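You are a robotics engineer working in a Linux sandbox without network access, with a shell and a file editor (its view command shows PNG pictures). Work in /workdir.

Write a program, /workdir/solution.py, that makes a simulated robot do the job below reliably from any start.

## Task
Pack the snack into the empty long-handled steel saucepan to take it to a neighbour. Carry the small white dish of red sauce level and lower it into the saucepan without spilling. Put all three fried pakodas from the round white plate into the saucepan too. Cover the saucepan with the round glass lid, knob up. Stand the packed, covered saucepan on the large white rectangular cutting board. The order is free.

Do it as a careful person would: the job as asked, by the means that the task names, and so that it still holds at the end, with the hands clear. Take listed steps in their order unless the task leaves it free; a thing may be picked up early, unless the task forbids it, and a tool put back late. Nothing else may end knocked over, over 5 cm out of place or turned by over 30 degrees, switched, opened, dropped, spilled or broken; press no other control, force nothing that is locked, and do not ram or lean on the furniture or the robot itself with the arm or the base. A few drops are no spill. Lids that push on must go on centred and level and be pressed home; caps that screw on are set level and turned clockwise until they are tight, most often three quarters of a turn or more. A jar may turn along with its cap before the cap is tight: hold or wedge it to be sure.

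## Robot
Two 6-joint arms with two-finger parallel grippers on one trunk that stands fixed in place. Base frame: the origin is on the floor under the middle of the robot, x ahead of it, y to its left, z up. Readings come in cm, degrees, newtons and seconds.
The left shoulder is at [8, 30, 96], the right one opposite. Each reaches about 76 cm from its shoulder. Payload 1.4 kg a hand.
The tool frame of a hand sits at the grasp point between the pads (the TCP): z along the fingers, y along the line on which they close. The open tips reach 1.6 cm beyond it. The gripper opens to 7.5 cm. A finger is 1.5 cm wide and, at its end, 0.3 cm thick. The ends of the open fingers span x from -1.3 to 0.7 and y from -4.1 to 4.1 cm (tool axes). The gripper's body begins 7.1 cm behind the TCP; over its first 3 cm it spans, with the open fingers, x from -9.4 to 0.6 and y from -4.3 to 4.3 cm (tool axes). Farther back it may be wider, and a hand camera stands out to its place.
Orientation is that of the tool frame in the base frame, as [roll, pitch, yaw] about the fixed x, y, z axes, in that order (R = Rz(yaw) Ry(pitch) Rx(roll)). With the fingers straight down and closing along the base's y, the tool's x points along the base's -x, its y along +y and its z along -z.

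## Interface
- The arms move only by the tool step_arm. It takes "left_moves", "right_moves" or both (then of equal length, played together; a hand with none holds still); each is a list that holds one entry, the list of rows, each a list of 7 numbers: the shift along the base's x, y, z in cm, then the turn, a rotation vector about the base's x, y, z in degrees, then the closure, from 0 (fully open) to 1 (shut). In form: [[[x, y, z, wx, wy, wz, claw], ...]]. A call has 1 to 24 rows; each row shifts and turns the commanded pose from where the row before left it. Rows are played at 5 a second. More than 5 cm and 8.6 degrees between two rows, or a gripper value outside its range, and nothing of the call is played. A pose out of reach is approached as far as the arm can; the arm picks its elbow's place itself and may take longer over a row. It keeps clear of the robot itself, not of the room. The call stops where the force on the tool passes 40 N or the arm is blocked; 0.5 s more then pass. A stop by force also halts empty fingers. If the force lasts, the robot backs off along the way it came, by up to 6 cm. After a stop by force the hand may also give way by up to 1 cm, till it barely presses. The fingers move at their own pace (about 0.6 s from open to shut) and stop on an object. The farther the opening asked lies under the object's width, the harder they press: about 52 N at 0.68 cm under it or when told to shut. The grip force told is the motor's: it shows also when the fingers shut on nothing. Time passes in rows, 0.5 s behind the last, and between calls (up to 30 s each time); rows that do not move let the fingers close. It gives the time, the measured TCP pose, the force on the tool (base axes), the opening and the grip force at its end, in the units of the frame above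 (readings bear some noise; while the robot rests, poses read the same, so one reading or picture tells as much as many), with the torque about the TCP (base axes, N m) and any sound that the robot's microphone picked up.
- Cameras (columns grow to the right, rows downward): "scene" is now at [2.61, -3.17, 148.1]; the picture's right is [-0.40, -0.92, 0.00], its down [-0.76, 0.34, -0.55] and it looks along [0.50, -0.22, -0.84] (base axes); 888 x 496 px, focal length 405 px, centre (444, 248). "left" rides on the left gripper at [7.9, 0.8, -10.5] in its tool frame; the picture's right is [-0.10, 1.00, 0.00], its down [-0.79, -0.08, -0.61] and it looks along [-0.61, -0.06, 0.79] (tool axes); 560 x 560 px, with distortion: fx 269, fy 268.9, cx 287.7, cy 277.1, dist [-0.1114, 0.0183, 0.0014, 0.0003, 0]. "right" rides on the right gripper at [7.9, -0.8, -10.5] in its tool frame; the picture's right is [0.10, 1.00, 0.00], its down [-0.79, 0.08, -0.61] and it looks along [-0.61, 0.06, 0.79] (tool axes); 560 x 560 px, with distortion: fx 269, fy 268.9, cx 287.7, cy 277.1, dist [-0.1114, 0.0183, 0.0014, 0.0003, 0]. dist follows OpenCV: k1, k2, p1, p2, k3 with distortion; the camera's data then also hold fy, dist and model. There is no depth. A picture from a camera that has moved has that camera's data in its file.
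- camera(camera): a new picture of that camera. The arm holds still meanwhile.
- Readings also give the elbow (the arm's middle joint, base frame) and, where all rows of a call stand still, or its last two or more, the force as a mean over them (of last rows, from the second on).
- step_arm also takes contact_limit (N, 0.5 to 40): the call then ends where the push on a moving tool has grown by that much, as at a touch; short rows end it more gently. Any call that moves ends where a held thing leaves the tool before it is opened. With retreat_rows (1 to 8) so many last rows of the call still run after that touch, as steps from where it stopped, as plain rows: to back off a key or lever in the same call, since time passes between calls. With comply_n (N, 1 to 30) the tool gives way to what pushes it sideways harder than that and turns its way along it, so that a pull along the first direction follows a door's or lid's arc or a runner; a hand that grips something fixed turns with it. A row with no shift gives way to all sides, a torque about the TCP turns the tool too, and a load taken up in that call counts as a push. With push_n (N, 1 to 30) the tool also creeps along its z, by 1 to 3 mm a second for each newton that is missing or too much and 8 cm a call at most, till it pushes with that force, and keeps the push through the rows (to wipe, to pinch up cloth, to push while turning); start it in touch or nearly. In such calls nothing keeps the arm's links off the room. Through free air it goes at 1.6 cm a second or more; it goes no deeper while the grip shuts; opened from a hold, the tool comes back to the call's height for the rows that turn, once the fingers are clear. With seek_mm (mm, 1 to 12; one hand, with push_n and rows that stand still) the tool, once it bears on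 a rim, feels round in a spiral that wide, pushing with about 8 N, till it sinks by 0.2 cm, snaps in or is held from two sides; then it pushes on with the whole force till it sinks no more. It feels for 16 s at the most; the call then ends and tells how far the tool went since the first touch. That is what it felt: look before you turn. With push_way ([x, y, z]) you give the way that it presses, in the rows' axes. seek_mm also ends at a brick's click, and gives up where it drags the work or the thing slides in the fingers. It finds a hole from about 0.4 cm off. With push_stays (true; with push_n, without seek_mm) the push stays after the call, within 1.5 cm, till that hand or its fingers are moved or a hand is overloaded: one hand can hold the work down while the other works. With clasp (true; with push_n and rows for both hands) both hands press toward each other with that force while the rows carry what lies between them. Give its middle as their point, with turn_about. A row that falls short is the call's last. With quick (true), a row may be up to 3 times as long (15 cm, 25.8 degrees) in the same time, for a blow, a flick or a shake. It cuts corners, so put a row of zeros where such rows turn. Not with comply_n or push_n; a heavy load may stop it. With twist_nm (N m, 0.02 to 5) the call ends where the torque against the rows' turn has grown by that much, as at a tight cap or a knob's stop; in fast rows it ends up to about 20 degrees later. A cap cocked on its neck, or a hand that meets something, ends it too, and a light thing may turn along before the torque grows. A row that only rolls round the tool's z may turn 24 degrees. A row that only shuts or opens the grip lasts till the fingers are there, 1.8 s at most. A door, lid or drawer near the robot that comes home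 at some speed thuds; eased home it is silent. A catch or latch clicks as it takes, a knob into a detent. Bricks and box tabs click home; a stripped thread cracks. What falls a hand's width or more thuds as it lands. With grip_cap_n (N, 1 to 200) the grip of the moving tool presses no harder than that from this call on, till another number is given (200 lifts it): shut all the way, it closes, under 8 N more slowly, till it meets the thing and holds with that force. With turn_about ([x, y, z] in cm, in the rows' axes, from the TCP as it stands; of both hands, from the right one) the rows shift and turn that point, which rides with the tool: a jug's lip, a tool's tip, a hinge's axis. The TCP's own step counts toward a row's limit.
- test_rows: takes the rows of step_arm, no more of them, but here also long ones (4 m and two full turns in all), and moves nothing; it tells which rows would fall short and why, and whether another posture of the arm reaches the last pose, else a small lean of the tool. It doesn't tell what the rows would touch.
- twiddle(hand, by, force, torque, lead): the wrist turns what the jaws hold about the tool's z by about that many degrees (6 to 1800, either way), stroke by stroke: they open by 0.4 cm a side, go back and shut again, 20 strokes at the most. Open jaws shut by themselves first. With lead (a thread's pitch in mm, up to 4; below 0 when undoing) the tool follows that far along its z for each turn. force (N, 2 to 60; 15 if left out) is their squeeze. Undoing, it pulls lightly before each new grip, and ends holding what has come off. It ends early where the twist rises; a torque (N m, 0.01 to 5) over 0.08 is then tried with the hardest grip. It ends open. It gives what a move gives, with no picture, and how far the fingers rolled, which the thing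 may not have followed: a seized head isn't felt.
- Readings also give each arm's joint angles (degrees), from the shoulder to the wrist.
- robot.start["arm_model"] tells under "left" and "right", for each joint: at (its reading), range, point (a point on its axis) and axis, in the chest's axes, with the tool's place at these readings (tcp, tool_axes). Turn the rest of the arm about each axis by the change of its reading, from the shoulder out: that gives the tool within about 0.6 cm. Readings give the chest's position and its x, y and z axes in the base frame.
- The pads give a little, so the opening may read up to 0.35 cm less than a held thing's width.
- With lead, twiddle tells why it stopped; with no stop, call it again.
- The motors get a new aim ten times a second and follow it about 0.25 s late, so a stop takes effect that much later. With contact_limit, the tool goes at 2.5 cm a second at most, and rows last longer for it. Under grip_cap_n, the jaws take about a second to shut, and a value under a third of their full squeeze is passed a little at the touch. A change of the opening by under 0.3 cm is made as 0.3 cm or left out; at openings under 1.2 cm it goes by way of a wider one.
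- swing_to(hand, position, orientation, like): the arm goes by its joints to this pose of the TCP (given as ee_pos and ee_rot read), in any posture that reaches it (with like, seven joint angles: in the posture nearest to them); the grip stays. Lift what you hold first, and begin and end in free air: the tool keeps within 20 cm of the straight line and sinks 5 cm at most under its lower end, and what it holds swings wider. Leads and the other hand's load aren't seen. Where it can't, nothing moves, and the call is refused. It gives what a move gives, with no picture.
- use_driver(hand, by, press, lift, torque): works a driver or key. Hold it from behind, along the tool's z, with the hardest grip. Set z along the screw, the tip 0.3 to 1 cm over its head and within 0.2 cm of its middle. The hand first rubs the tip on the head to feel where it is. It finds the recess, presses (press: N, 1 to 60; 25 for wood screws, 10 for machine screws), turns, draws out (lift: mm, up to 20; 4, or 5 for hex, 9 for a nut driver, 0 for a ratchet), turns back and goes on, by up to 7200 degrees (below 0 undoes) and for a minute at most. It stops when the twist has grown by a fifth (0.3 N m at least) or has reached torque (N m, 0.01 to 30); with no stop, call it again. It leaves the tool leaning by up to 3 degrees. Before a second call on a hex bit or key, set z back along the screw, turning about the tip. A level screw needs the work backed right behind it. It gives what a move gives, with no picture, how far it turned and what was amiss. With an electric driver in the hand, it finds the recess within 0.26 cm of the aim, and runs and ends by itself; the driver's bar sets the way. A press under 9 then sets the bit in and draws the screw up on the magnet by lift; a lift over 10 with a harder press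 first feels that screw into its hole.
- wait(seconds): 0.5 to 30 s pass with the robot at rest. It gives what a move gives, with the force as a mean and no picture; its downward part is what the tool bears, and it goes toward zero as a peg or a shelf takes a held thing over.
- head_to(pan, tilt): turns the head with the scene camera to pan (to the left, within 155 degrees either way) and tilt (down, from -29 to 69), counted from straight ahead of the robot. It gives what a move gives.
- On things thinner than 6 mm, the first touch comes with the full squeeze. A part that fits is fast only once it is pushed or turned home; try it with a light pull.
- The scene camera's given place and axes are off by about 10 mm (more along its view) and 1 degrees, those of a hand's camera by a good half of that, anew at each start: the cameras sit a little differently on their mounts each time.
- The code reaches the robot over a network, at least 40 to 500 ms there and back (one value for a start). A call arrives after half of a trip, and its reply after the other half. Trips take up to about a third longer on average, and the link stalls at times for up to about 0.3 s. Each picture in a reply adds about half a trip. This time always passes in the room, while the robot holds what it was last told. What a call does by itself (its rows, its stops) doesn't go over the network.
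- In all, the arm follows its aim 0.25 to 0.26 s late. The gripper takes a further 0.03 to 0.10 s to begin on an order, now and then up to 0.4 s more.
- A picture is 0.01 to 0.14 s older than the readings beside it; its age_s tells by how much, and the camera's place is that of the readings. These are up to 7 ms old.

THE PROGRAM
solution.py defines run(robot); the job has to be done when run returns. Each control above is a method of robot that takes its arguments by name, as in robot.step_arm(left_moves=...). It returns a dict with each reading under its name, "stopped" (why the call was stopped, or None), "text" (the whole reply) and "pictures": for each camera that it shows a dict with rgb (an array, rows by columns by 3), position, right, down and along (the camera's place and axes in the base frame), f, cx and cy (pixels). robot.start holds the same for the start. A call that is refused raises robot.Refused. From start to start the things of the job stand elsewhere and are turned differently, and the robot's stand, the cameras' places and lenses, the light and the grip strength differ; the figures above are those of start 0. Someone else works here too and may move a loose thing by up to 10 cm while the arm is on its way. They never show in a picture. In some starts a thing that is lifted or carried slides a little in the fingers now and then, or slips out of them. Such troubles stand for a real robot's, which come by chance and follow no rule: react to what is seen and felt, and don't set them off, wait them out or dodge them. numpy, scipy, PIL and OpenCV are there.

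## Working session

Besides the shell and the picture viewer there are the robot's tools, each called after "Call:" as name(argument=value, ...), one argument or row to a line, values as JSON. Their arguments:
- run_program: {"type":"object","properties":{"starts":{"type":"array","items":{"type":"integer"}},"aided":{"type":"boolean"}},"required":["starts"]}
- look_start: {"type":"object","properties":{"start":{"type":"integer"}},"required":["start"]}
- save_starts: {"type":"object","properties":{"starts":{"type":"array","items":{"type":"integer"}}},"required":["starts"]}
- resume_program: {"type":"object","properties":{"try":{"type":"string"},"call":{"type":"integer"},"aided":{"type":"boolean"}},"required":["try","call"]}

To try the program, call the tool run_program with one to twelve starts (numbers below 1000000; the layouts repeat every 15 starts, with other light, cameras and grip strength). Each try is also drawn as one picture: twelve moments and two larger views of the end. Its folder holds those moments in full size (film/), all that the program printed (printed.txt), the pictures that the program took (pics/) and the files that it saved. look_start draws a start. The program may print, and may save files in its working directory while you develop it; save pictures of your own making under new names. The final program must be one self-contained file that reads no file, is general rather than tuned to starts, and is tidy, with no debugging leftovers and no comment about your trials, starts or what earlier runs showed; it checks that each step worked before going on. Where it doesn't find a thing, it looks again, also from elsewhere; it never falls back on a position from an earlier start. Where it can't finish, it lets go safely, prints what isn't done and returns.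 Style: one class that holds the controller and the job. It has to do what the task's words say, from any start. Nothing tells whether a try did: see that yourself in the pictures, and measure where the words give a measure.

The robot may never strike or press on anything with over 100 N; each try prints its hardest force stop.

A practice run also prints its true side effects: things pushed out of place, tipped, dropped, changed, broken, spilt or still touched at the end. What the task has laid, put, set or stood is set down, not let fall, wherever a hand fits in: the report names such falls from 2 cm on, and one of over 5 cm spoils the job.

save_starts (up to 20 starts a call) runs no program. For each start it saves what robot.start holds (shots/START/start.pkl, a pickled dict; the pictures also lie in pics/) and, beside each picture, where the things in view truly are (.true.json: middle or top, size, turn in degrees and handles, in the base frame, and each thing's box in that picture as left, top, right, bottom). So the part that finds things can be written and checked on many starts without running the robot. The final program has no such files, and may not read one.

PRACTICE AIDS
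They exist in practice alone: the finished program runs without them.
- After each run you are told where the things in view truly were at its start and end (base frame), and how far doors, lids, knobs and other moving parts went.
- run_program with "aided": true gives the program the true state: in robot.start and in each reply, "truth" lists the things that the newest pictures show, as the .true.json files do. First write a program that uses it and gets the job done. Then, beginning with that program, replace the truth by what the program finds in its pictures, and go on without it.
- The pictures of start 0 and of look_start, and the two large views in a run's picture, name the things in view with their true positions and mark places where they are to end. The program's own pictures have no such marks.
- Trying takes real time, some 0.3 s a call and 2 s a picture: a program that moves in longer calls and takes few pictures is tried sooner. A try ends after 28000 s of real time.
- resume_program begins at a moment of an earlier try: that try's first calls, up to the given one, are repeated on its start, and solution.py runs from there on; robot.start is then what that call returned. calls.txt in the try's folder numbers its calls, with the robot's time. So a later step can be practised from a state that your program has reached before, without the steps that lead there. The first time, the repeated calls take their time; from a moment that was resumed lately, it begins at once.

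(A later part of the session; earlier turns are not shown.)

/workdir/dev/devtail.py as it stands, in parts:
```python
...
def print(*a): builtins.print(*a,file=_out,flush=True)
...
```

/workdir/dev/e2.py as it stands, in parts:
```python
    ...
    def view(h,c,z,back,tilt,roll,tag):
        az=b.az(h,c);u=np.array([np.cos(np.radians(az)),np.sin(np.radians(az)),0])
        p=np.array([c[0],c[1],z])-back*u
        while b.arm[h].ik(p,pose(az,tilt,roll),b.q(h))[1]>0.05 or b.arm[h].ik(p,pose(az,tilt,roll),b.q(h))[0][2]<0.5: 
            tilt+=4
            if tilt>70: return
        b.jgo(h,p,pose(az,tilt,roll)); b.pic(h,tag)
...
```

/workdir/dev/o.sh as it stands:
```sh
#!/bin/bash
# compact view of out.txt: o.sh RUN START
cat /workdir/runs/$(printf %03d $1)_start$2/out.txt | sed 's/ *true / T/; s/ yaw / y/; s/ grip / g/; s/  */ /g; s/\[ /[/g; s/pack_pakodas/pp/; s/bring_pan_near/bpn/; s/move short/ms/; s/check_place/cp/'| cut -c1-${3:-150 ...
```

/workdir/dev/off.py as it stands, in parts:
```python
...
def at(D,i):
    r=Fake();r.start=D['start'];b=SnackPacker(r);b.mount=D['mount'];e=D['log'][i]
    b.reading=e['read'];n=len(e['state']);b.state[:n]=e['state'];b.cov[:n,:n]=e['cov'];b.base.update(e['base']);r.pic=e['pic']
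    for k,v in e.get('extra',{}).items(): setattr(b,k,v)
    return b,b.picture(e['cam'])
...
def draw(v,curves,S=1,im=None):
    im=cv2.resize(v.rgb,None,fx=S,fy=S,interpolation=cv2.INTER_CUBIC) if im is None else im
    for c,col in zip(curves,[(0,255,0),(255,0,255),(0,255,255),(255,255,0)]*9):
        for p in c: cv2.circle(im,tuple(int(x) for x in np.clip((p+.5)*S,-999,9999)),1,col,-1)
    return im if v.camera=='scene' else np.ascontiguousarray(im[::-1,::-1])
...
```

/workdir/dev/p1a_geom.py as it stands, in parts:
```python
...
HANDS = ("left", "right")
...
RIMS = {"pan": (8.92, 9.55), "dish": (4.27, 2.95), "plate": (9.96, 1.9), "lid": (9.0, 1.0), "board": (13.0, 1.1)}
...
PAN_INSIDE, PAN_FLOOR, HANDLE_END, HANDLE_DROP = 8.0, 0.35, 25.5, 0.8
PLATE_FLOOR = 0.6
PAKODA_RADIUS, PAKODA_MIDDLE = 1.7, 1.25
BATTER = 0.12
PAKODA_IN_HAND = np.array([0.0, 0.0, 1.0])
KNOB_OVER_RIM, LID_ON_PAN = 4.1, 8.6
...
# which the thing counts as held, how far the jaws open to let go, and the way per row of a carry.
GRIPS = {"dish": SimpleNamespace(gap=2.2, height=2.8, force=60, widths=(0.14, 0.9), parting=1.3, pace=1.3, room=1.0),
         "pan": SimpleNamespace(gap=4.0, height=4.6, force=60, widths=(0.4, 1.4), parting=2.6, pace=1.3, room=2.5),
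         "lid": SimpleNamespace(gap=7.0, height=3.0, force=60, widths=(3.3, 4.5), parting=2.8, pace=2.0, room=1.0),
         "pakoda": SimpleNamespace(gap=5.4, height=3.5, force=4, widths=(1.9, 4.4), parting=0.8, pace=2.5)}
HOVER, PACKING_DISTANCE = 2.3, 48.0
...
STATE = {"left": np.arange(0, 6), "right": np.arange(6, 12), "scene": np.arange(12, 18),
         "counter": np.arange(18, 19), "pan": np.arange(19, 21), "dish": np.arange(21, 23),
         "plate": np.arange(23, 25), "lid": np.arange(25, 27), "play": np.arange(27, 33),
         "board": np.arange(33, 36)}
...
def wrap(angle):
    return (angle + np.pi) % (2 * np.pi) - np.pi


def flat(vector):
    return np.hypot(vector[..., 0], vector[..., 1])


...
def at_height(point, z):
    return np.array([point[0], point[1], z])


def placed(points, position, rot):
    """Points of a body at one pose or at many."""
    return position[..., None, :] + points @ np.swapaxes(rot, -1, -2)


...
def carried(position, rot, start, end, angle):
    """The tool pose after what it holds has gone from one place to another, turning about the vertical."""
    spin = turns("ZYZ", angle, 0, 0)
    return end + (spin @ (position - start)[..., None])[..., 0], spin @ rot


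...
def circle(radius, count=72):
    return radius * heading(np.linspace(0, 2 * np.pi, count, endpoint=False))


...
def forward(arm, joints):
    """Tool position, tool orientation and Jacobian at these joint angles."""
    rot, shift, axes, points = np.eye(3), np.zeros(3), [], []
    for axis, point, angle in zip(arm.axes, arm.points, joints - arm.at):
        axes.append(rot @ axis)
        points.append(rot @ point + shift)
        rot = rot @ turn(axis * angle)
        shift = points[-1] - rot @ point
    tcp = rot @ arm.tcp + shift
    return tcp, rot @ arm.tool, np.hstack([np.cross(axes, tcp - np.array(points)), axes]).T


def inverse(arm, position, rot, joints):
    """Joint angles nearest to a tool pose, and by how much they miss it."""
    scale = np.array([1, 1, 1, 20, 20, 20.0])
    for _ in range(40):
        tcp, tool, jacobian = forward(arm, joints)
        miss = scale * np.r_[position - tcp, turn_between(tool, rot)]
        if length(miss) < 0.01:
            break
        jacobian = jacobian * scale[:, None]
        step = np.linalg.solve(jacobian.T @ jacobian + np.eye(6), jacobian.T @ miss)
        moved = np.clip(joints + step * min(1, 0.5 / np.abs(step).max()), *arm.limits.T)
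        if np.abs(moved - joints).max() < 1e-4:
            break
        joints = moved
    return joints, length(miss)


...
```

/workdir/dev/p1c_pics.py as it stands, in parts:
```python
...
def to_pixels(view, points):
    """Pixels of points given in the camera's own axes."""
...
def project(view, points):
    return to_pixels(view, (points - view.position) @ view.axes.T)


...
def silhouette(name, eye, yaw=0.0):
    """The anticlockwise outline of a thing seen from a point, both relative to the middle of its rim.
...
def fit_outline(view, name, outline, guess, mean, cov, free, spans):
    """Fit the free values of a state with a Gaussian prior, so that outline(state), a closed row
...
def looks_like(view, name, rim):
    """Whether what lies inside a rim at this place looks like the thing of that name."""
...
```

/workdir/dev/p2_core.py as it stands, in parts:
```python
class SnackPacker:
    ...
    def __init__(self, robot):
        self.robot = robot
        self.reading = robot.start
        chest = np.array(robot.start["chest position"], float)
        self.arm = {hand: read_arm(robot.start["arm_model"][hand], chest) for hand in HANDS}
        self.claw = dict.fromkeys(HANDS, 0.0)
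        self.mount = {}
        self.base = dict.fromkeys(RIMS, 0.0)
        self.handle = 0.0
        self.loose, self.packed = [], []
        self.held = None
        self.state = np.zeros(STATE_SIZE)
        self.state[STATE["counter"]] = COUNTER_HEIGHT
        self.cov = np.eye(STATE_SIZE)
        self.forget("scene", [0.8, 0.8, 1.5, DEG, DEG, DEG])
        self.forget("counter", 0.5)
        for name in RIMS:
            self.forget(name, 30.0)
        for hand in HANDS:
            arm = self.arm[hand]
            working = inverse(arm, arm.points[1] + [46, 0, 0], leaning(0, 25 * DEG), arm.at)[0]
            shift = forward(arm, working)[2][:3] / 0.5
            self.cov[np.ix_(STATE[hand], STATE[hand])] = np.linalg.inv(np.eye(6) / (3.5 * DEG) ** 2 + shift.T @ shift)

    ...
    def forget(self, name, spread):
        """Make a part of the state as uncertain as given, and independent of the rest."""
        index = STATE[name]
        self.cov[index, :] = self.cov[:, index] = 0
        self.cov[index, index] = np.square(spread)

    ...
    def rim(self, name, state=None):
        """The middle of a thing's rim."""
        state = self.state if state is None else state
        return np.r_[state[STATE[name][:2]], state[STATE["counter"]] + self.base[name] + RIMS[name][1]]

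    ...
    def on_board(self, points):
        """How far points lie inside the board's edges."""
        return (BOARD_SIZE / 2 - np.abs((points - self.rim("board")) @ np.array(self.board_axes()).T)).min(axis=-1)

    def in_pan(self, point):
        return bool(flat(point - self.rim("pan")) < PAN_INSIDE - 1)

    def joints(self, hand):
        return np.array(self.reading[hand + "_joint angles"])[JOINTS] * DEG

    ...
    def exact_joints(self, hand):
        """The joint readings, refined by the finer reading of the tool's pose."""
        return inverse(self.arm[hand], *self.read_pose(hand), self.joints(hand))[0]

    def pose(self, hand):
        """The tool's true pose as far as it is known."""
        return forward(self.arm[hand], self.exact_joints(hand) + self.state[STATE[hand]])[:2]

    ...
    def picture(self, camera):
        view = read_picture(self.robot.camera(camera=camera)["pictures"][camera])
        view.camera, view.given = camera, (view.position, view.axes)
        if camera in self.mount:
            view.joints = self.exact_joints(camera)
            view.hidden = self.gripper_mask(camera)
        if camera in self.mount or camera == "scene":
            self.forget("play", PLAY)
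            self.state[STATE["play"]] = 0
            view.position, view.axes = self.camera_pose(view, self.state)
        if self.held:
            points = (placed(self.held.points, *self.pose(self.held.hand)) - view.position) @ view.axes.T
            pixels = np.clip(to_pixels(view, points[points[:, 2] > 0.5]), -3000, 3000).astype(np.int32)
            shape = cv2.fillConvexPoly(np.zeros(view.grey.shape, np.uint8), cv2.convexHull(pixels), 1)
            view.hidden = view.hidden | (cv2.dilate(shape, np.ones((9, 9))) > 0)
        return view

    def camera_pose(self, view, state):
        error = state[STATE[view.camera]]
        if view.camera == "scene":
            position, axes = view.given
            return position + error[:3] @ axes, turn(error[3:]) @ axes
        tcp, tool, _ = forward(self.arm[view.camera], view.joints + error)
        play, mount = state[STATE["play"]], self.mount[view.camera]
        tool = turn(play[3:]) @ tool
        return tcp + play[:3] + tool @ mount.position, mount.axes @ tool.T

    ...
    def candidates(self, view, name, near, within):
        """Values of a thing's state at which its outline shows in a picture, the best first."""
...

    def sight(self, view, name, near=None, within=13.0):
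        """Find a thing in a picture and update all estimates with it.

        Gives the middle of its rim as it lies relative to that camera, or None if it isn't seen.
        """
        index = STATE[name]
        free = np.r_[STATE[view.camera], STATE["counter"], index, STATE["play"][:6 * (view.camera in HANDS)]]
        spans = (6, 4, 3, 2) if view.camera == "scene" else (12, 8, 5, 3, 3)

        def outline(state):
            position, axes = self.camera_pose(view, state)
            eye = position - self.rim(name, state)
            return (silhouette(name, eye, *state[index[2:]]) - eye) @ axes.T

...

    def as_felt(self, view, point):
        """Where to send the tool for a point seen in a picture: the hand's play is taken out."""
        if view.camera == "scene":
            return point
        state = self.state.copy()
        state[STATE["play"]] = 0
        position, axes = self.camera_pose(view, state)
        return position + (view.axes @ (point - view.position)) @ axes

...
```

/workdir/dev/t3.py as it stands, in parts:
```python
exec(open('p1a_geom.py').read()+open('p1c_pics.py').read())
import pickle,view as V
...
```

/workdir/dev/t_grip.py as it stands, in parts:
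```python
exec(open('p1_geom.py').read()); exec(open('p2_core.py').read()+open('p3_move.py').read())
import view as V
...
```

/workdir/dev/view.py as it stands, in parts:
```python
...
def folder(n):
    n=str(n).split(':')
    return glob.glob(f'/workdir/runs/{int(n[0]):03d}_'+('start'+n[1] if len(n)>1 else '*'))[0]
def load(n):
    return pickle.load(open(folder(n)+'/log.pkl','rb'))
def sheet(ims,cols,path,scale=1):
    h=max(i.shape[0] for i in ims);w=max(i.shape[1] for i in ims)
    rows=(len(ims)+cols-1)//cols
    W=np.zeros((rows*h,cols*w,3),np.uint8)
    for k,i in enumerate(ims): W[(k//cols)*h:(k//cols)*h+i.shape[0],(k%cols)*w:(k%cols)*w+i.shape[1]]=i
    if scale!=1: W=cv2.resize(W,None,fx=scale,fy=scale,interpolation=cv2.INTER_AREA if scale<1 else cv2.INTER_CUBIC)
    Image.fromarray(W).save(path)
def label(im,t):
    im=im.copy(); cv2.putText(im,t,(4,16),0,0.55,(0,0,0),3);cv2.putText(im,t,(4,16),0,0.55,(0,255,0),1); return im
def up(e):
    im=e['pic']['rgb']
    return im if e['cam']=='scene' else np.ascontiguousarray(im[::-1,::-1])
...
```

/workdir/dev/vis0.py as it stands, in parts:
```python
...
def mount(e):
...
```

View /workdir/pics/v.png

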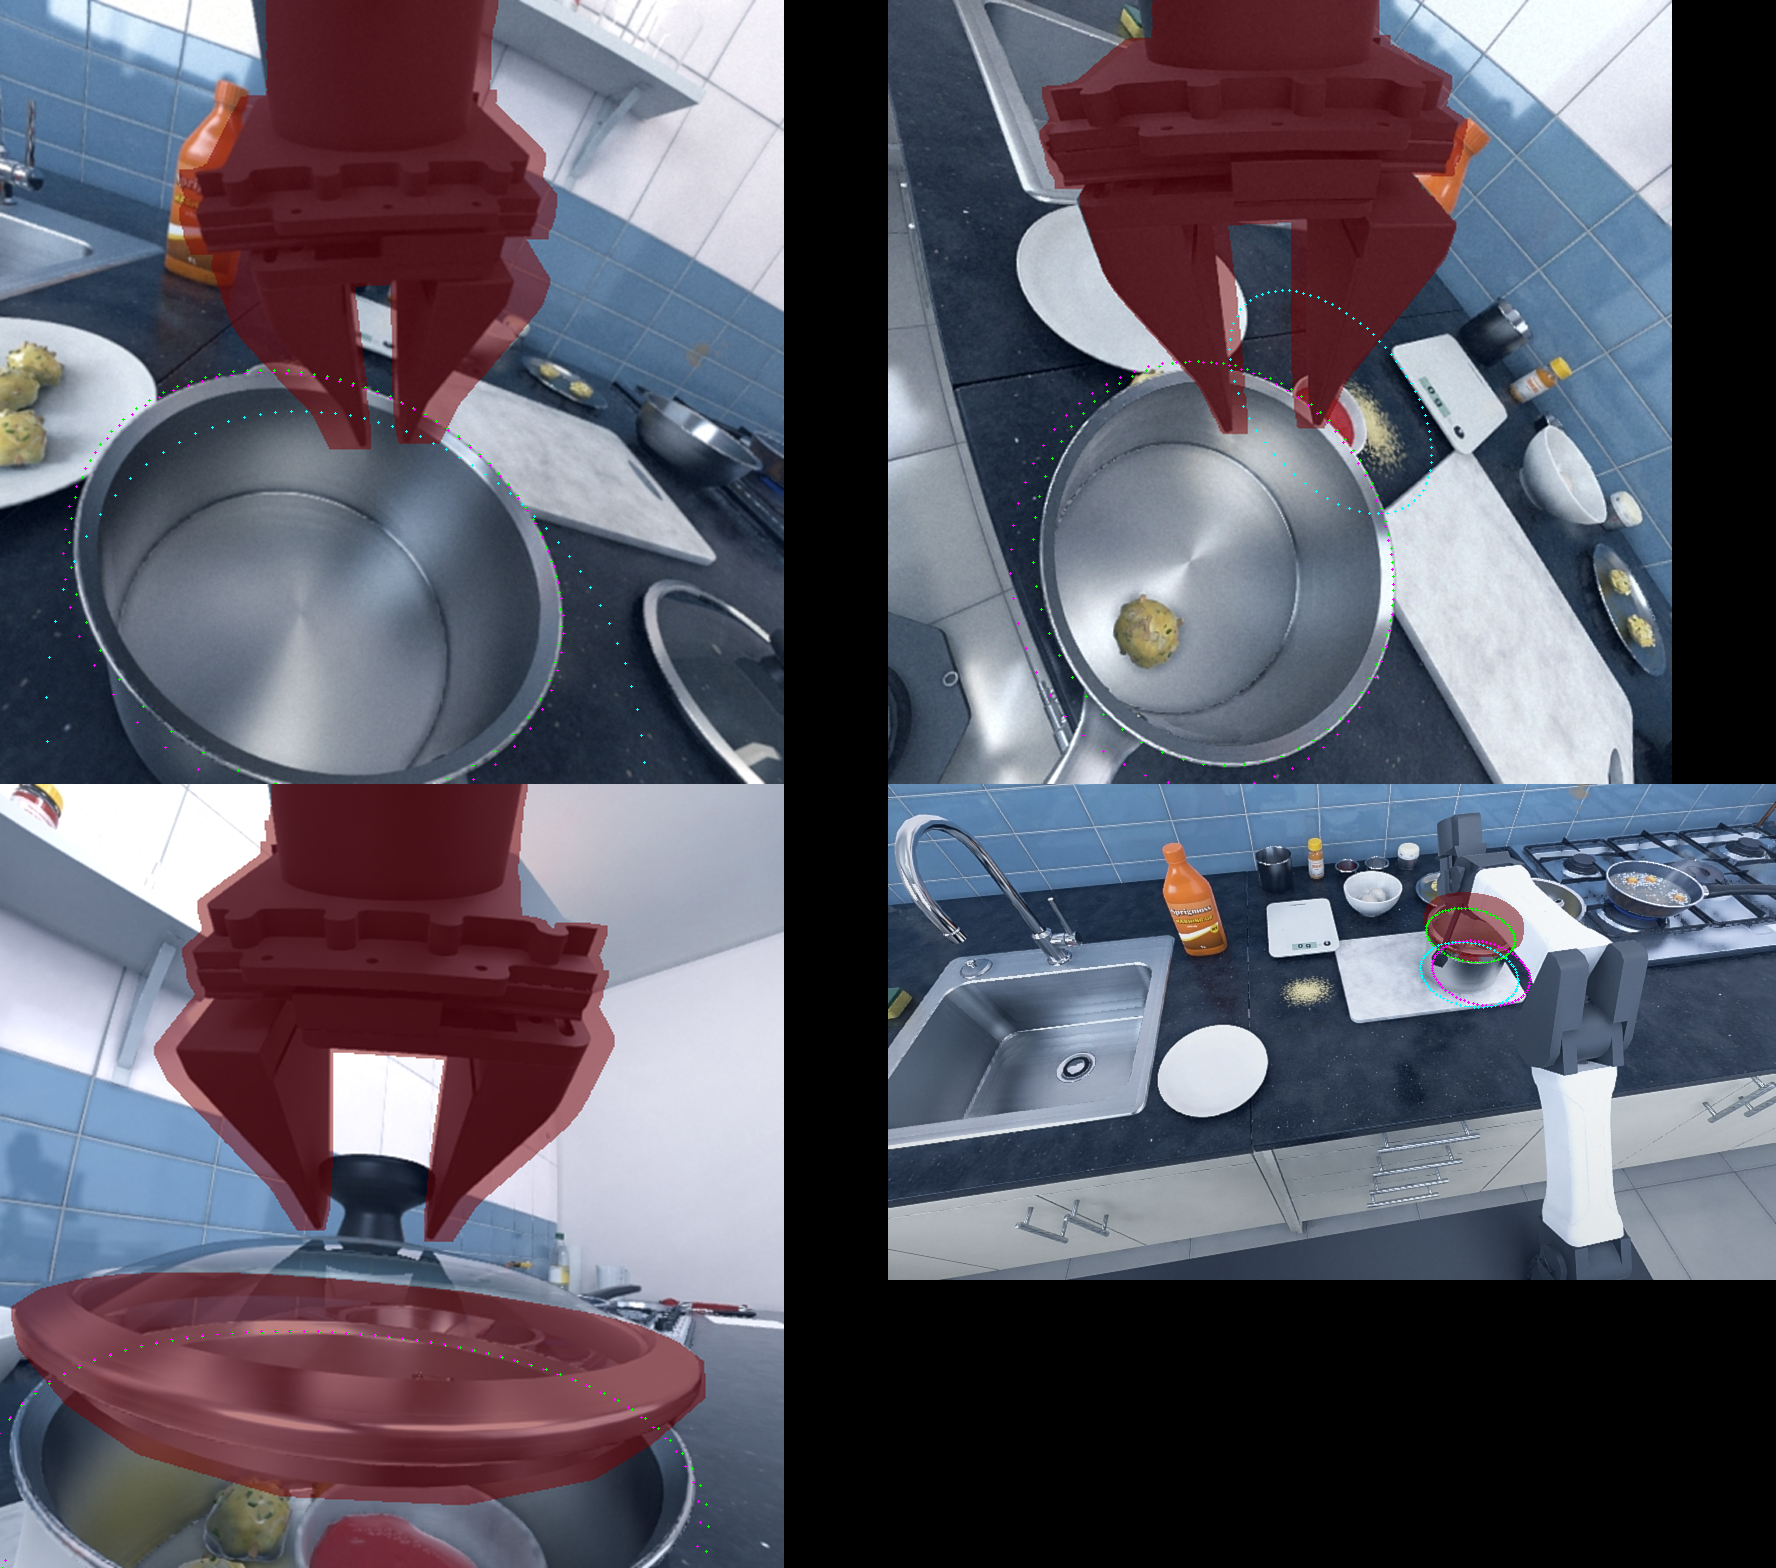

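```bash
cd /workdir/dev; cat > t_crop.py <<'EOF'
import view as V,sys,numpy as np,cv2
L=V.load(sys.argv[1])['log'];ims=[]
for i in eval(sys.argv[2]):
    e=L[i];im=V.up(e)
    if e['cam']=='scene':
        x,y=eval(sys.argv[4]) if len(sys.argv)>4 else (420,50);im=cv2.resize(im[y:y+280,x:x+280],None,fx=2,fy=2,interpolation=cv2.INTER_CUBIC)
    ims.append(V.label(im,f"{i} {e['cam']} {e['tag']}"))
V.sheet(ims,int(sys.argv[3]),'/workdir/pics/v.png',0.85)
EOF
python3 t_crop.py 11:4 "[36,37,39,40,41,43,44,45,46,48,51,57]" 4
```

```text
(no output)
```

View /workdir/pics/v.png

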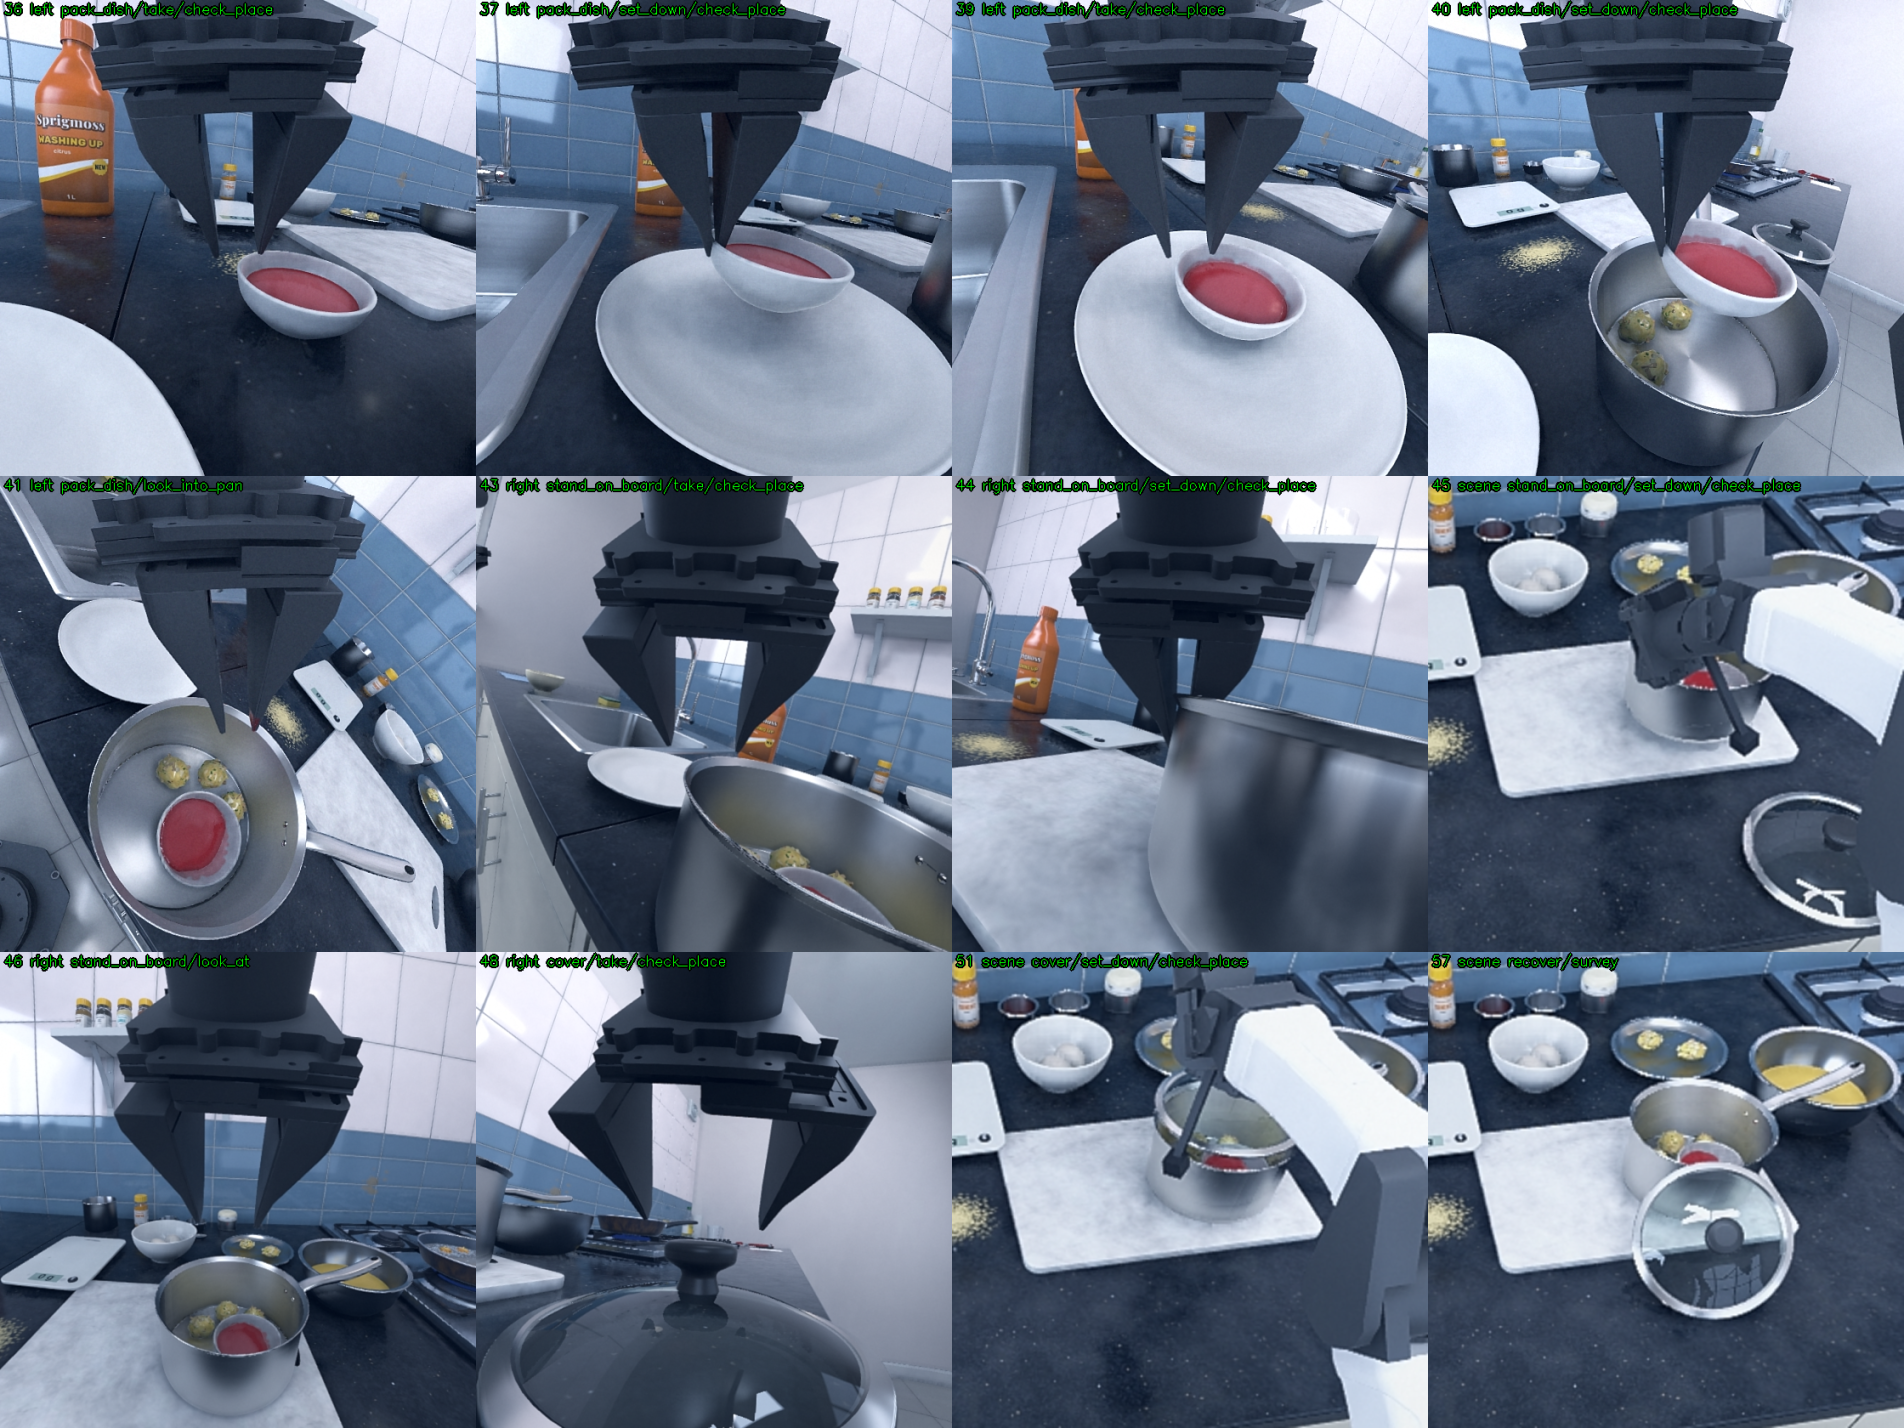

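```bash
cd /workdir/dev; mkdir -p bak1; cp p[0-9]*.py bak1/; python3 - <<'EOF'
import re
def sub(f,a,b,n=1):
    s=open(f).read();assert s.count(a)>=1,(f,a);assert n==0 or s.count(a)==n,(f,a,s.count(a));open(f,'w').write(s.replace(a,b))
def block(f,start,end,new):
    s=open(f).read();i=s.index(start);j=s.index(end,i) if end else len(s);open(f,'w').write(s[:i]+new+s[j:])
g='p1a_geom.py'
sub(g,'PAKODA_IN_HAND = np.array([0.0, 0.0, 1.0])','PAKODA_IN_HAND = np.array([-0.45, 0.0, 0.5])')
sub(g,'widths=(0.14, 0.9)','widths=(0.1, 0.9)')
sub(g,'force=4, widths','force=5, widths')
sub(g,'''    """Tool position, tool orientation and Jacobian at these joint angles."""''','''    """Tool position, tool orientation, Jacobian and the joints' places at these joint angles."""''')
sub(g,"axes]).T\n","axes]).T, points\n")
sub(g,"tcp, tool, jacobian = forward(arm, joints)","tcp, tool, jacobian, _ = forward(arm, joints)")
c='p2_core.py'
sub(c,"tcp, tool, _ = forward(self.arm[view.camera], view.joints + error)","tcp, tool = forward(self.arm[view.camera], view.joints + error)[:2]")
sub(c,"        self.held = None\n        self.state = np","        self.held = None\n        self.way_out = dict.fromkeys(HANDS, ())\n        self.state = np")
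sub(c,'''    def joints(self, hand):''','''    def support(self, name, place):
        """The height over the counter of what bears a thing at a place."""
        if name == "lid" and flat(place - self.rim("pan")) < 3:
            return self.base["pan"] + LID_ON_PAN
        if name in ("dish", "pakoda") and self.in_pan(place):
            return self.base["pan"] + PAN_FLOOR
        if name in ("dish", "pakoda") and flat(place - self.rim("plate")) < RIMS["plate"][0]:
            return self.base["plate"] + PLATE_FLOOR
        return RIMS["board"][1] if name != "board" and self.on_board(place) > 0 else 0.0

    def pakoda_level(self, place):
        """The middle of a pakoda that lies at a place."""
        return at_height(place, self.counter + self.support("pakoda", place) + PAKODA_MIDDLE)

    def note_move(self, name, was, place, angle=0.0):
        """Bring the estimates up to date with the move of a thing and of what lies in it or on it."""
        def borne(point):
            return name in ("pan", "plate") and flat(point - was) < RIMS[name][0] - 1

        def along(point):
            return carried(point, np.eye(3), was, place, angle)[0]

        if name == "pakoda":
            self.loose.pop(0)
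            (self.packed if self.in_pan(place) else self.loose).append(self.pakoda_level(place))
            return
        self.state[STATE[name][:2]] = place[:2]
        self.base[name] = self.support(name, place)
        for other in ("dish", "lid"):
            if borne(self.rim(other)) and self.base[other] > 0:
                self.note_move(other, self.rim(other), along(self.rim(other)))
                self.forget(other, 0.6)
        for places in (self.loose, self.packed):
            places[:] = [self.pakoda_level(along(point)) if borne(point) else point for point in places]
        if name == "pan":
            self.handle = wrap(self.handle + angle)

    def joints(self, hand):''')
block(c,"        if self.held:\n            points = (placed","    def camera_pose",'''        hidden = np.zeros(view.grey.shape, np.uint8)
        for shape in self.own_shapes(camera):
            points = (shape - view.position) @ view.axes.T
            if points[:, 2].max() > 0.5:
                pixels = np.clip(to_pixels(view, points[points[:, 2] > 0.5]), -3000, 3000).astype(np.int32)
                cv2.fillConvexPoly(hidden, cv2.convexHull(pixels), 1)
        view.hidden = view.hidden | (cv2.dilate(hidden, np.ones((7, 7))) > 0)
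        return view

    def own_shapes(self, camera):
        """Clouds of points round what the robot itself puts in a camera's way."""
        shapes = [placed(self.held.points, *self.pose(self.held.hand))] if self.held else []
        ball = np.vstack([circle(1, 8) @ np.roll(np.eye(3), k, axis=0) for k in range(3)])
        for hand in self.mount if camera == "scene" else ():
            tcp, tool, _, joints = forward(self.arm[hand], self.exact_joints(hand) + self.state[STATE[hand]])
            body, lens = tcp + tool @ [-3, 0, -8], tcp + tool @ self.mount[hand].position
            links = [(joints[1], joints[2], 6), (joints[2], joints[3], 5), (joints[3], body, 5),
                     (body, tcp + tool @ [-1, 0, -2], 4), (tcp - 12 * tool[:, 2], lens, 1.8)]
            shapes += [np.vstack([start + radius * ball, end + radius * ball]) for start, end, radius in links]
        return shapes

''')
block(c,"    def sight(self","    def as_felt",'''    def outline(self, view, name, state):
        """A thing's outline in a camera's axes, if the state is as given."""
        position, axes = self.camera_pose(view, state)
        eye = position - self.rim(name, state)
        return (silhouette(name, eye, *state[STATE[name][2:]]) - eye) @ axes.T

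    def fit_thing(self, view, name, guess, mean, cov, spans):
        free = np.r_[STATE[view.camera], STATE["counter"], STATE[name], STATE["play"][:6 * (view.camera in HANDS)]]
        return fit_outline(view, name, lambda state: self.outline(view, name, state), guess, mean, cov, free, spans)

    def best_fit(self, view, name, near, within):
        """The best fit of a thing's outline to a picture. At the place where the thing was, a
        part of the outline will do; elsewhere most of it has to show."""
        index = STATE[name]
        loose = self.cov.copy()
        loose[index, :] = loose[:, index] = 0
        loose[index, index] = 100.0

        def fit_from(place):
            guess = self.state.copy()
            guess[index] = place
            fit = self.fit_thing(view, name, guess, guess, loose, (6, 4, 3, 2) if view.camera == "scene" else (12, 8, 5, 3, 3))
            fit.stayed = flat(fit.state[index] - self.state[index]) < 1.5
            fit.good = fit.support > 0.15 and fit.match > 0.5 if fit.stayed else fit.support > 0.4 and fit.match > 0.55
            fit.merit = fit.support * (1 + fit.match) + 0.25 * fit.stayed
            return fit

        fits = [fit_from(place) for place in [self.state[index]] + self.candidates(view, name, near, within)[:4]]
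        fit = max(fits, key=lambda fit: fit.merit)
        if fit.match < 0.75:
            fits += [fit_from(fit.state[index] + np.pad(nudge[:2], (0, len(index) - 2))) for nudge in circle(0.8, 5)]
        return max((fit for fit in fits if fit.good and looks_like(view, name, self.rim(name, fit.state))),
                   key=lambda fit: fit.merit, default=None)

    def sight(self, view, name, near=None, within=13.0):
        """Find a thing in a picture and update all estimates with it.

        Gives the middle of its rim as it lies relative to that camera, or None if it isn't seen.
        """
        index, was = STATE[name], self.rim(name)
        fit = self.best_fit(view, name, was if near is None else near, within)
        if fit is None or fit.support < 0.33:
            return fit and was
        jump = fit.state[index] - self.state[index]
        spread = (fit.cov + self.cov)[np.ix_(index, index)]
        stayed = flat(jump) < 3 and jump @ np.linalg.solve(spread, jump) < 3 * len(index)
        if stayed:
            self.cov[index[:2], index[:2]] += 0.1 ** 2
            fit = self.fit_thing(view, name, fit.state, self.state, self.cov, (3, 3))
        self.state, self.cov = fit.state, fit.cov
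        if not stayed:
            self.note_move(name, was, self.rim(name))
        view.position, view.axes = self.camera_pose(view, self.state)
        return self.as_felt(view, self.rim(name))

''')
EOF
cat > t_sight.py <<'EOF'
# regression of sight() on all logged pictures: python3 t_sight.py RUN:START ...
exec(open('off.py').read())
import time
NAMES={'pan':'saucepan','dish':'dip dish','plate':'side plate','lid':'saucepan lid','board':'plastic board'}
def wanted(run):
    out={};cur=None
    for l in open(V.folder(run)+'/out.txt'):
        w=l.split()
        if w[:1]==['pic']: cur=int(w[1])
        elif w[:1]==['seen'] or w[:2]==['NOT','SEEN']:
            n=w[1] if w[0]=='seen' else w[2]
            if ' true ' not in l: continue
            t=np.array(l.split('true [')[1].split(']')[0].split(),float);e=np.array(l.split('err [')[1].split(']')[0].split(),float)
            out.setdefault(cur,{})[n]=(w[0]=='seen',t,e)
    return out
for run in sys.argv[1:]:
    D=V.load(run);t0=time.time();cnt=0
    for i,W in wanted(run).items():
        if i<9: continue
        b,v=at(D,i)
        for n,(seen,t,e) in W.items():
            p0=b.rim(n);f=b.best_fit(v,n,p0,13);r=b.sight(v,n);cnt+=1
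            if r is None or not seen or flat(r[:2]-t[:2]-e)>.35 or f.match<.65:
                print(run,i,D['log'][i]['cam'],D['log'][i]['tag'][-28:],n,'old',seen,e,'prior',(p0-t)[:2],'new',None if r is None else ((r-t)[:2],round(f.support,2),round(f.match,2)))
    print(run,cnt,'sights',time.time()-t0)
EOF
python3 t_sight.py 11:0 11:4 11:9
```

```text
11:0 17 right ng_pan_near/take/check_place pan old True [0.62 1.51] prior [-0.9   0.11] new (array([-0.91, -0.04]), np.float64(0.57), np.float64(0.84))
11:0 28 left pack_pakodas/look_into_pan pan old False [-1.08  0.19] prior [-1.08  0.18] new (array([-0.94,  0.  ]), np.float64(0.75), np.float64(0.86))
11:0 34 left pack_pakodas/look_into_pan pan old False [-1.13  0.22] prior [-1.13  0.22] new (array([-0.99,  0.02]), np.float64(0.69), np.float64(0.88))
11:0 36 left pack_pakodas/look_into_pan pan old False [-1.14  0.22] prior [-1.13  0.22] new (array([-1.01,  0.03]), np.float64(0.69), np.float64(0.89))
11:0 38 left pack_pakodas/look_into_pan pan old False [-1.14  0.22] prior [-1.13  0.22] new (array([-1.  ,  0.01]), np.float64(0.65), np.float64(0.84))
11:0 55 sights 24.323724031448364
11:4 41 left pack_dish/look_into_pan dish old True [ 0.47 -0.14] prior [-0.35 -0.72] new (array([ 0.47, -0.14]), np.float64(0.61), np.float64(0.61))
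11:4 42 right stand_on_board/take/look_at dish old True [0.59 0.3 ] prior [ 0.45 -0.08] new (array([0.59, 0.3 ]), np.float64(0.58), np.float64(0.58))
11:4 44 right n_board/set_down/check_place board old False [ 0.08 -0.17] prior [ 0.08 -0.17] new None
11:4 48 right cover/take/check_place lid old False [ 0.12 -0.14] prior [ 0.12 -0.14] new None
11:4 50 right cover/set_down/check_place pan old False [-0.05 -0.09] prior [-0.05 -0.1 ] new (array([-0.05, -0.1 ]), np.float64(0.18), np.float64(0.76))
11:4 51 scene cover/set_down/check_place pan old True [-11.1    2.21] prior [-0.05 -0.1 ] new None
11:4 52 right cover/set_down/check_place pan old False [-11.1    2.21] prior [-11.1    2.21] new None
11:4 53 scene cover/set_down/check_place pan old False [-11.1    2.21] prior [-11.1    2.21] new None
11:4 54 right cover/look_at lid old False [ 4.97 -1.45] prior [ 4.97 -1.45] new None
11:4 54 right cover/look_at pan old False [-11.4    2.31] prior [-11.4    2.31] new (array([ 0.1 , -0.08]), np.float64(0.65), np.float64(0.84))
11:4 54 right cover/look_at board old False [ 0.14 -0.24] prior [ 0.13 -0.25] new None
11:4 55 right cover/look_at lid old False [ 4.97 -1.45] prior [ 4.97 -1.45] new None
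11:4 55 right cover/look_at pan old False [-11.4    2.31] prior [-11.4    2.31] new (array([0.13, 0.31]), np.float64(0.67), np.float64(0.74))
11:4 55 right cover/look_at board old False [ 0.14 -0.24] prior [ 0.14 -0.24] new None
11:4 56 right cover/look_at lid old False [ 4.97 -1.45] prior [ 4.97 -1.45] new None
11:4 56 right cover/look_at pan old False [-11.4    2.31] prior [-11.4    2.31] new (array([ 0.13, -0.03]), np.float64(0.71), np.float64(0.75))
11:4 57 scene recover/survey dish old False [-0.27  0.61] prior [-0.27  0.61] new None
11:4 57 scene recover/survey lid old True [ 25.22 -24.23] prior [ 4.97 -1.45] new None
11:4 58 scene recover/survey dish old False [-0.27  0.61] prior [-0.27  0.61] new None
11:4 59 scene recover/survey dish old False [-0.27  0.61] prior [-0.27  0.61] new None
11:4 60 scene recover/survey dish old False [-0.27  0.61] prior [-0.27  0.61] new None
11:4 61 scene recover/survey dish old False [-0.27  0.61] prior [-0.27  0.61] new None
11:4 61 scene recover/survey lid old True [ 25.27 -24.26] prior [ 25.26 -24.27] new (array([ 25.28, -24.25]), np.float64(0.64), np.float64(0.64))
11:4 62 scene recover/survey dish old False [-0.27  0.61] prior [-0.27  0.61] new None
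11:4 63 scene recover/survey dish old False [-0.27  0.61] prior [-0.27  0.61] new None
11:4 64 scene recover/survey dish old False [-0.27  0.61] prior [-0.27  0.61] new None
11:4 65 scene recover/survey dish old False [-0.27  0.61] prior [-0.27  0.61] new None
11:4 65 scene recover/survey lid old True [ 25.31 -24.28] prior [ 25.31 -24.29] new (array([ 25.31, -24.28]), np.float64(0.57), np.float64(0.57))
11:4 66 scene recover/survey dish old False [-0.27  0.61] prior [-0.27  0.61] new None
11:4 67 scene recover/survey dish old False [-0.27  0.61] prior [-0.27  0.61] new None
11:4 68 scene recover/survey dish old False [-0.27  0.61] prior [-0.27  0.61] new None
11:4 69 scene recover/survey dish old False [-0.27  0.61] prior [-0.27  0.61] new None
11:4 69 scene recover/survey lid old True [ 25.33 -24.3 ] prior [ 25.33 -24.3 ] new (array([ 25.33, -24.3 ]), np.float64(0.62), np.float64(0.62))
11:4 70 scene recover/survey dish old False [-0.27  0.61] prior [-0.27  0.61] new None
11:4 71 scene recover/survey dish old False [-0.27  0.61] prior [-0.27  0.61] new None
11:4 72 scene recover/survey dish old False [-0.27  0.61] prior [-0.27  0.61] new None
11:4 87 sights 50.475972175598145
11:9 12 right calibrate/look_at lid old True [ 0.08 -0.15] prior [ 0.25 -0.23] new None
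11:9 14 right calibrate/look_at pan old False [-0.24 -0.32] prior [-0.23 -0.32] new (array([-0.53, -0.07]), np.float64(0.85), np.float64(0.85))
11:9 15 right calibrate/look_at dish old True [-0.02 -0.35] prior [ 0.05 -0.53] new (array([-0.02, -0.35]), np.float64(0.62), np.float64(0.62))
11:9 32 left pack_pakodas/look_into_pan pan old False [-0.44 -0.43] prior [-0.44 -0.42] new (array([-0.46, -0.5 ]), np.float64(0.58), np.float64(0.78))
11:9 60 sights 27.31201696395874
```

```bash
cd /workdir/dev; ./o.sh 11 9 | sed -n 9,39p; cat > t_dbg.py <<'EOF'
exec(open('off.py').read())
ims=[]
for a in sys.argv[1:]:
    run,i,n,*sh=a.split(',');D=V.load(run);i=int(i)
    b,v=at(D,i)
    if sh: b.state[STATE[n][:2]]+=np.array(sh,float)
    fits=[];ft=b.fit_thing
    def spy(*a): f=ft(*a);fits.append(f);return f
    b.fit_thing=spy
    px0=project(v,b.rim(n)+silhouette(n,v.position-b.rim(n)));r=b.best_fit(v,n,b.rim(n),13);fits.sort(key=lambda f:-f.merit)
    print(a,r and r.state[STATE[n]],[(f.state[STATE[n]].round(1).tolist(),float(round(f.support,2)),float(round(f.match,2)),bool(looks_like(v,n,b.rim(n,f.state)))) for f in fits[:4]])
    cs=[px0]+[to_pixels(v,b.outline(v,n,f.state)) for f in fits[:1]]
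    v.rgb=np.where(v.hidden[...,None],v.rgb//2+np.array([60,0,0],np.uint8),v.rgb)
    ims.append(draw(v,cs,1.4) if v.camera!='scene' else draw(v,cs,2)[:784,700:1484])
V.sheet(ims,2 if len(ims)<5 else 3,'/workdir/pics/v.png',1 if len(ims)<5 else .75)
EOF
python3 t_dbg.py 11:9,12,lid 11:9,16,lid 11:4,48,lid 11:4,51,pan 11:4,45,board 11:4,61,lid
```

```text
 pic 8 [16 21.9s] scene survey
 NOT SEEN plate T[51.5 21.3 88. ] y-90.0 tilt 0 [87.0, 89.0] (old) err [-51.5 -21.3]
 seen plate T[51.5 21.3 88. ] y-90.0 tilt 0 [87.0, 89.0] (old) err [0.39 -1.35]
 pakodas 3 [48.96 15.97 88.87] err [-0.04 -1.33] [49.11 23.77 88.87] err [0.11 -1.53] [55.56 19.87 88.87] err [0.06 -1.43]
 NOT SEEN board T[72. -25.1 87.5] y-90.0 tilt 0 [87.0, 88.1] (old) err [-72. 25.1]
 seen board T[72. -25.1 87.5] y-90.0 tilt 0 [87.0, 88.1] (old) err [-0.02 -1.72]
 NOT SEEN pan T[46.49 -8.89 91.9 ] y178.0 tilt 0 [87.0, 96.7] err [-46.49 8.89]
 seen pan T[46.49 -8.89 91.9 ] y178.0 tilt 0 [87.0, 96.7] err [-0.13 -1.16]
 NOT SEEN dish T[62. 4. 88.5] y-90.0 tilt 0 [87.0, 90.0] err [-62. -4.]
 seen dish T[62. 4. 88.5] y-90.0 tilt 0 [87.0, 90.0] err [0.41 -1.57]
 NOT SEEN lid T[45.6 -34.1 89.9] y-104.0 tilt 0 [87.0, 92.8] err [-45.6 34.1]
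 seen lid T[45.6 -34.1 89.9] y-104.0 tilt 0 [87.0, 92.8] err [-0.25 -1.17]
 pic 9 [18 29.5s] left calibrate/look_at
 seen plate T[51.5 21.3 88. ] y-90.0 tilt 0 [87.0, 89.0] err [0.44 -0.16]
 pic 10 [20 34.9s] left calibrate/look_at
 seen plate T[51.5 21.3 88. ] y-90.0 tilt 0 [87.0, 89.0] err [0.24 -0.35]
 seen dish T[62. 4. 88.5] y-90.0 tilt 0 [87.0, 90.0] err [0.23 -0.52]
 pic 11 [22 39.5s] left calibrate/look_at
 seen pan T[46.49 -8.89 91.9 ] y178.0 tilt 0 [87.0, 96.7] err [-0.03 -0.21]
 seen dish T[62. 4. 88.5] y-90.0 tilt 0 [87.0, 90.0] err [0.31 -0.33]
 pic 12 [25 50.1s] right calibrate/look_at
 seen lid T[45.6 -34.1 89.9] y-104.0 tilt 0 [87.0, 92.8] err [0.08 -0.15]
 pic 13 [27 55.4s] right calibrate/look_at
 seen lid T[45.6 -34.1 89.9] y-104.0 tilt 0 [87.0, 92.8] err [-0.05 -0.42]
 pic 14 [29 59.9s] right calibrate/look_at
 NOT SEEN pan T[46.49 -8.89 91.9 ] y178.0 tilt 0 [87.0, 96.7] err [-0.24 -0.32]
 pic 15 [31 63.0s] right calibrate/look_at
 seen pan T[46.49 -8.89 91.9 ] y178.0 tilt 0 [87.0, 96.7] err [-0.44 -0.18]
 seen dish T[62. 4. 88.5] y-90.0 tilt 0 [87.0, 90.0] err [-0.02 -0.35]
 pic 16 [34 69.7s] scene calibrate/survey
 seen plate T[51.5 21.3 88. ] y-90.0 tilt 0 [87.0, 89.0] (old) err [0.14 -0.57]
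11:9,12,lid None [([45.4, -33.9], 0.92, 0.92, False), ([45.4, -33.9], 0.92, 0.92, False)]
11:9,16,lid [ 45.12 -34.55] [([45.1, -34.5], 1.0, 1.0, True), ([45.1, -34.5], 1.0, 1.0, True)]
11:4,48,lid None [([39.8, -46.2], 0.38, 0.44, True), ([39.3, -45.9], 0.36, 0.44, True), ([39.3, -45.9], 0.36, 0.44, True), ([39.6, -45.1], 0.35, 0.45, True)]
11:4,51,pan None [([64.9, -38.0], 0.14, 1.0, False), ([54.5, -33.5], 0.26, 0.59, True), ([54.5, -33.3], 0.21, 0.47, True), ([57.9, -32.9], 0.19, 0.4, True)]
11:4,45,board [ 67.23 -30.38  -0.  ] [([67.2, -30.4, -0.0], 0.61, 0.98, True), ([67.2, -30.4, -0.0], 0.61, 0.98, True), ([67.2, -26.8, -0.0], 0.43, 0.61, True), ([73.3, -24.4, 1.6], 0.43, 0.54, False)]
11:4,61,lid [ 74.73 -58.16] [([74.7, -58.2], 0.64, 0.64, True), ([74.7, -58.5], 0.58, 0.58, True), ([74.7, -58.5], 0.56, 0.56, True), ([74.7, -58.5], 0.56, 0.56, True)]
```

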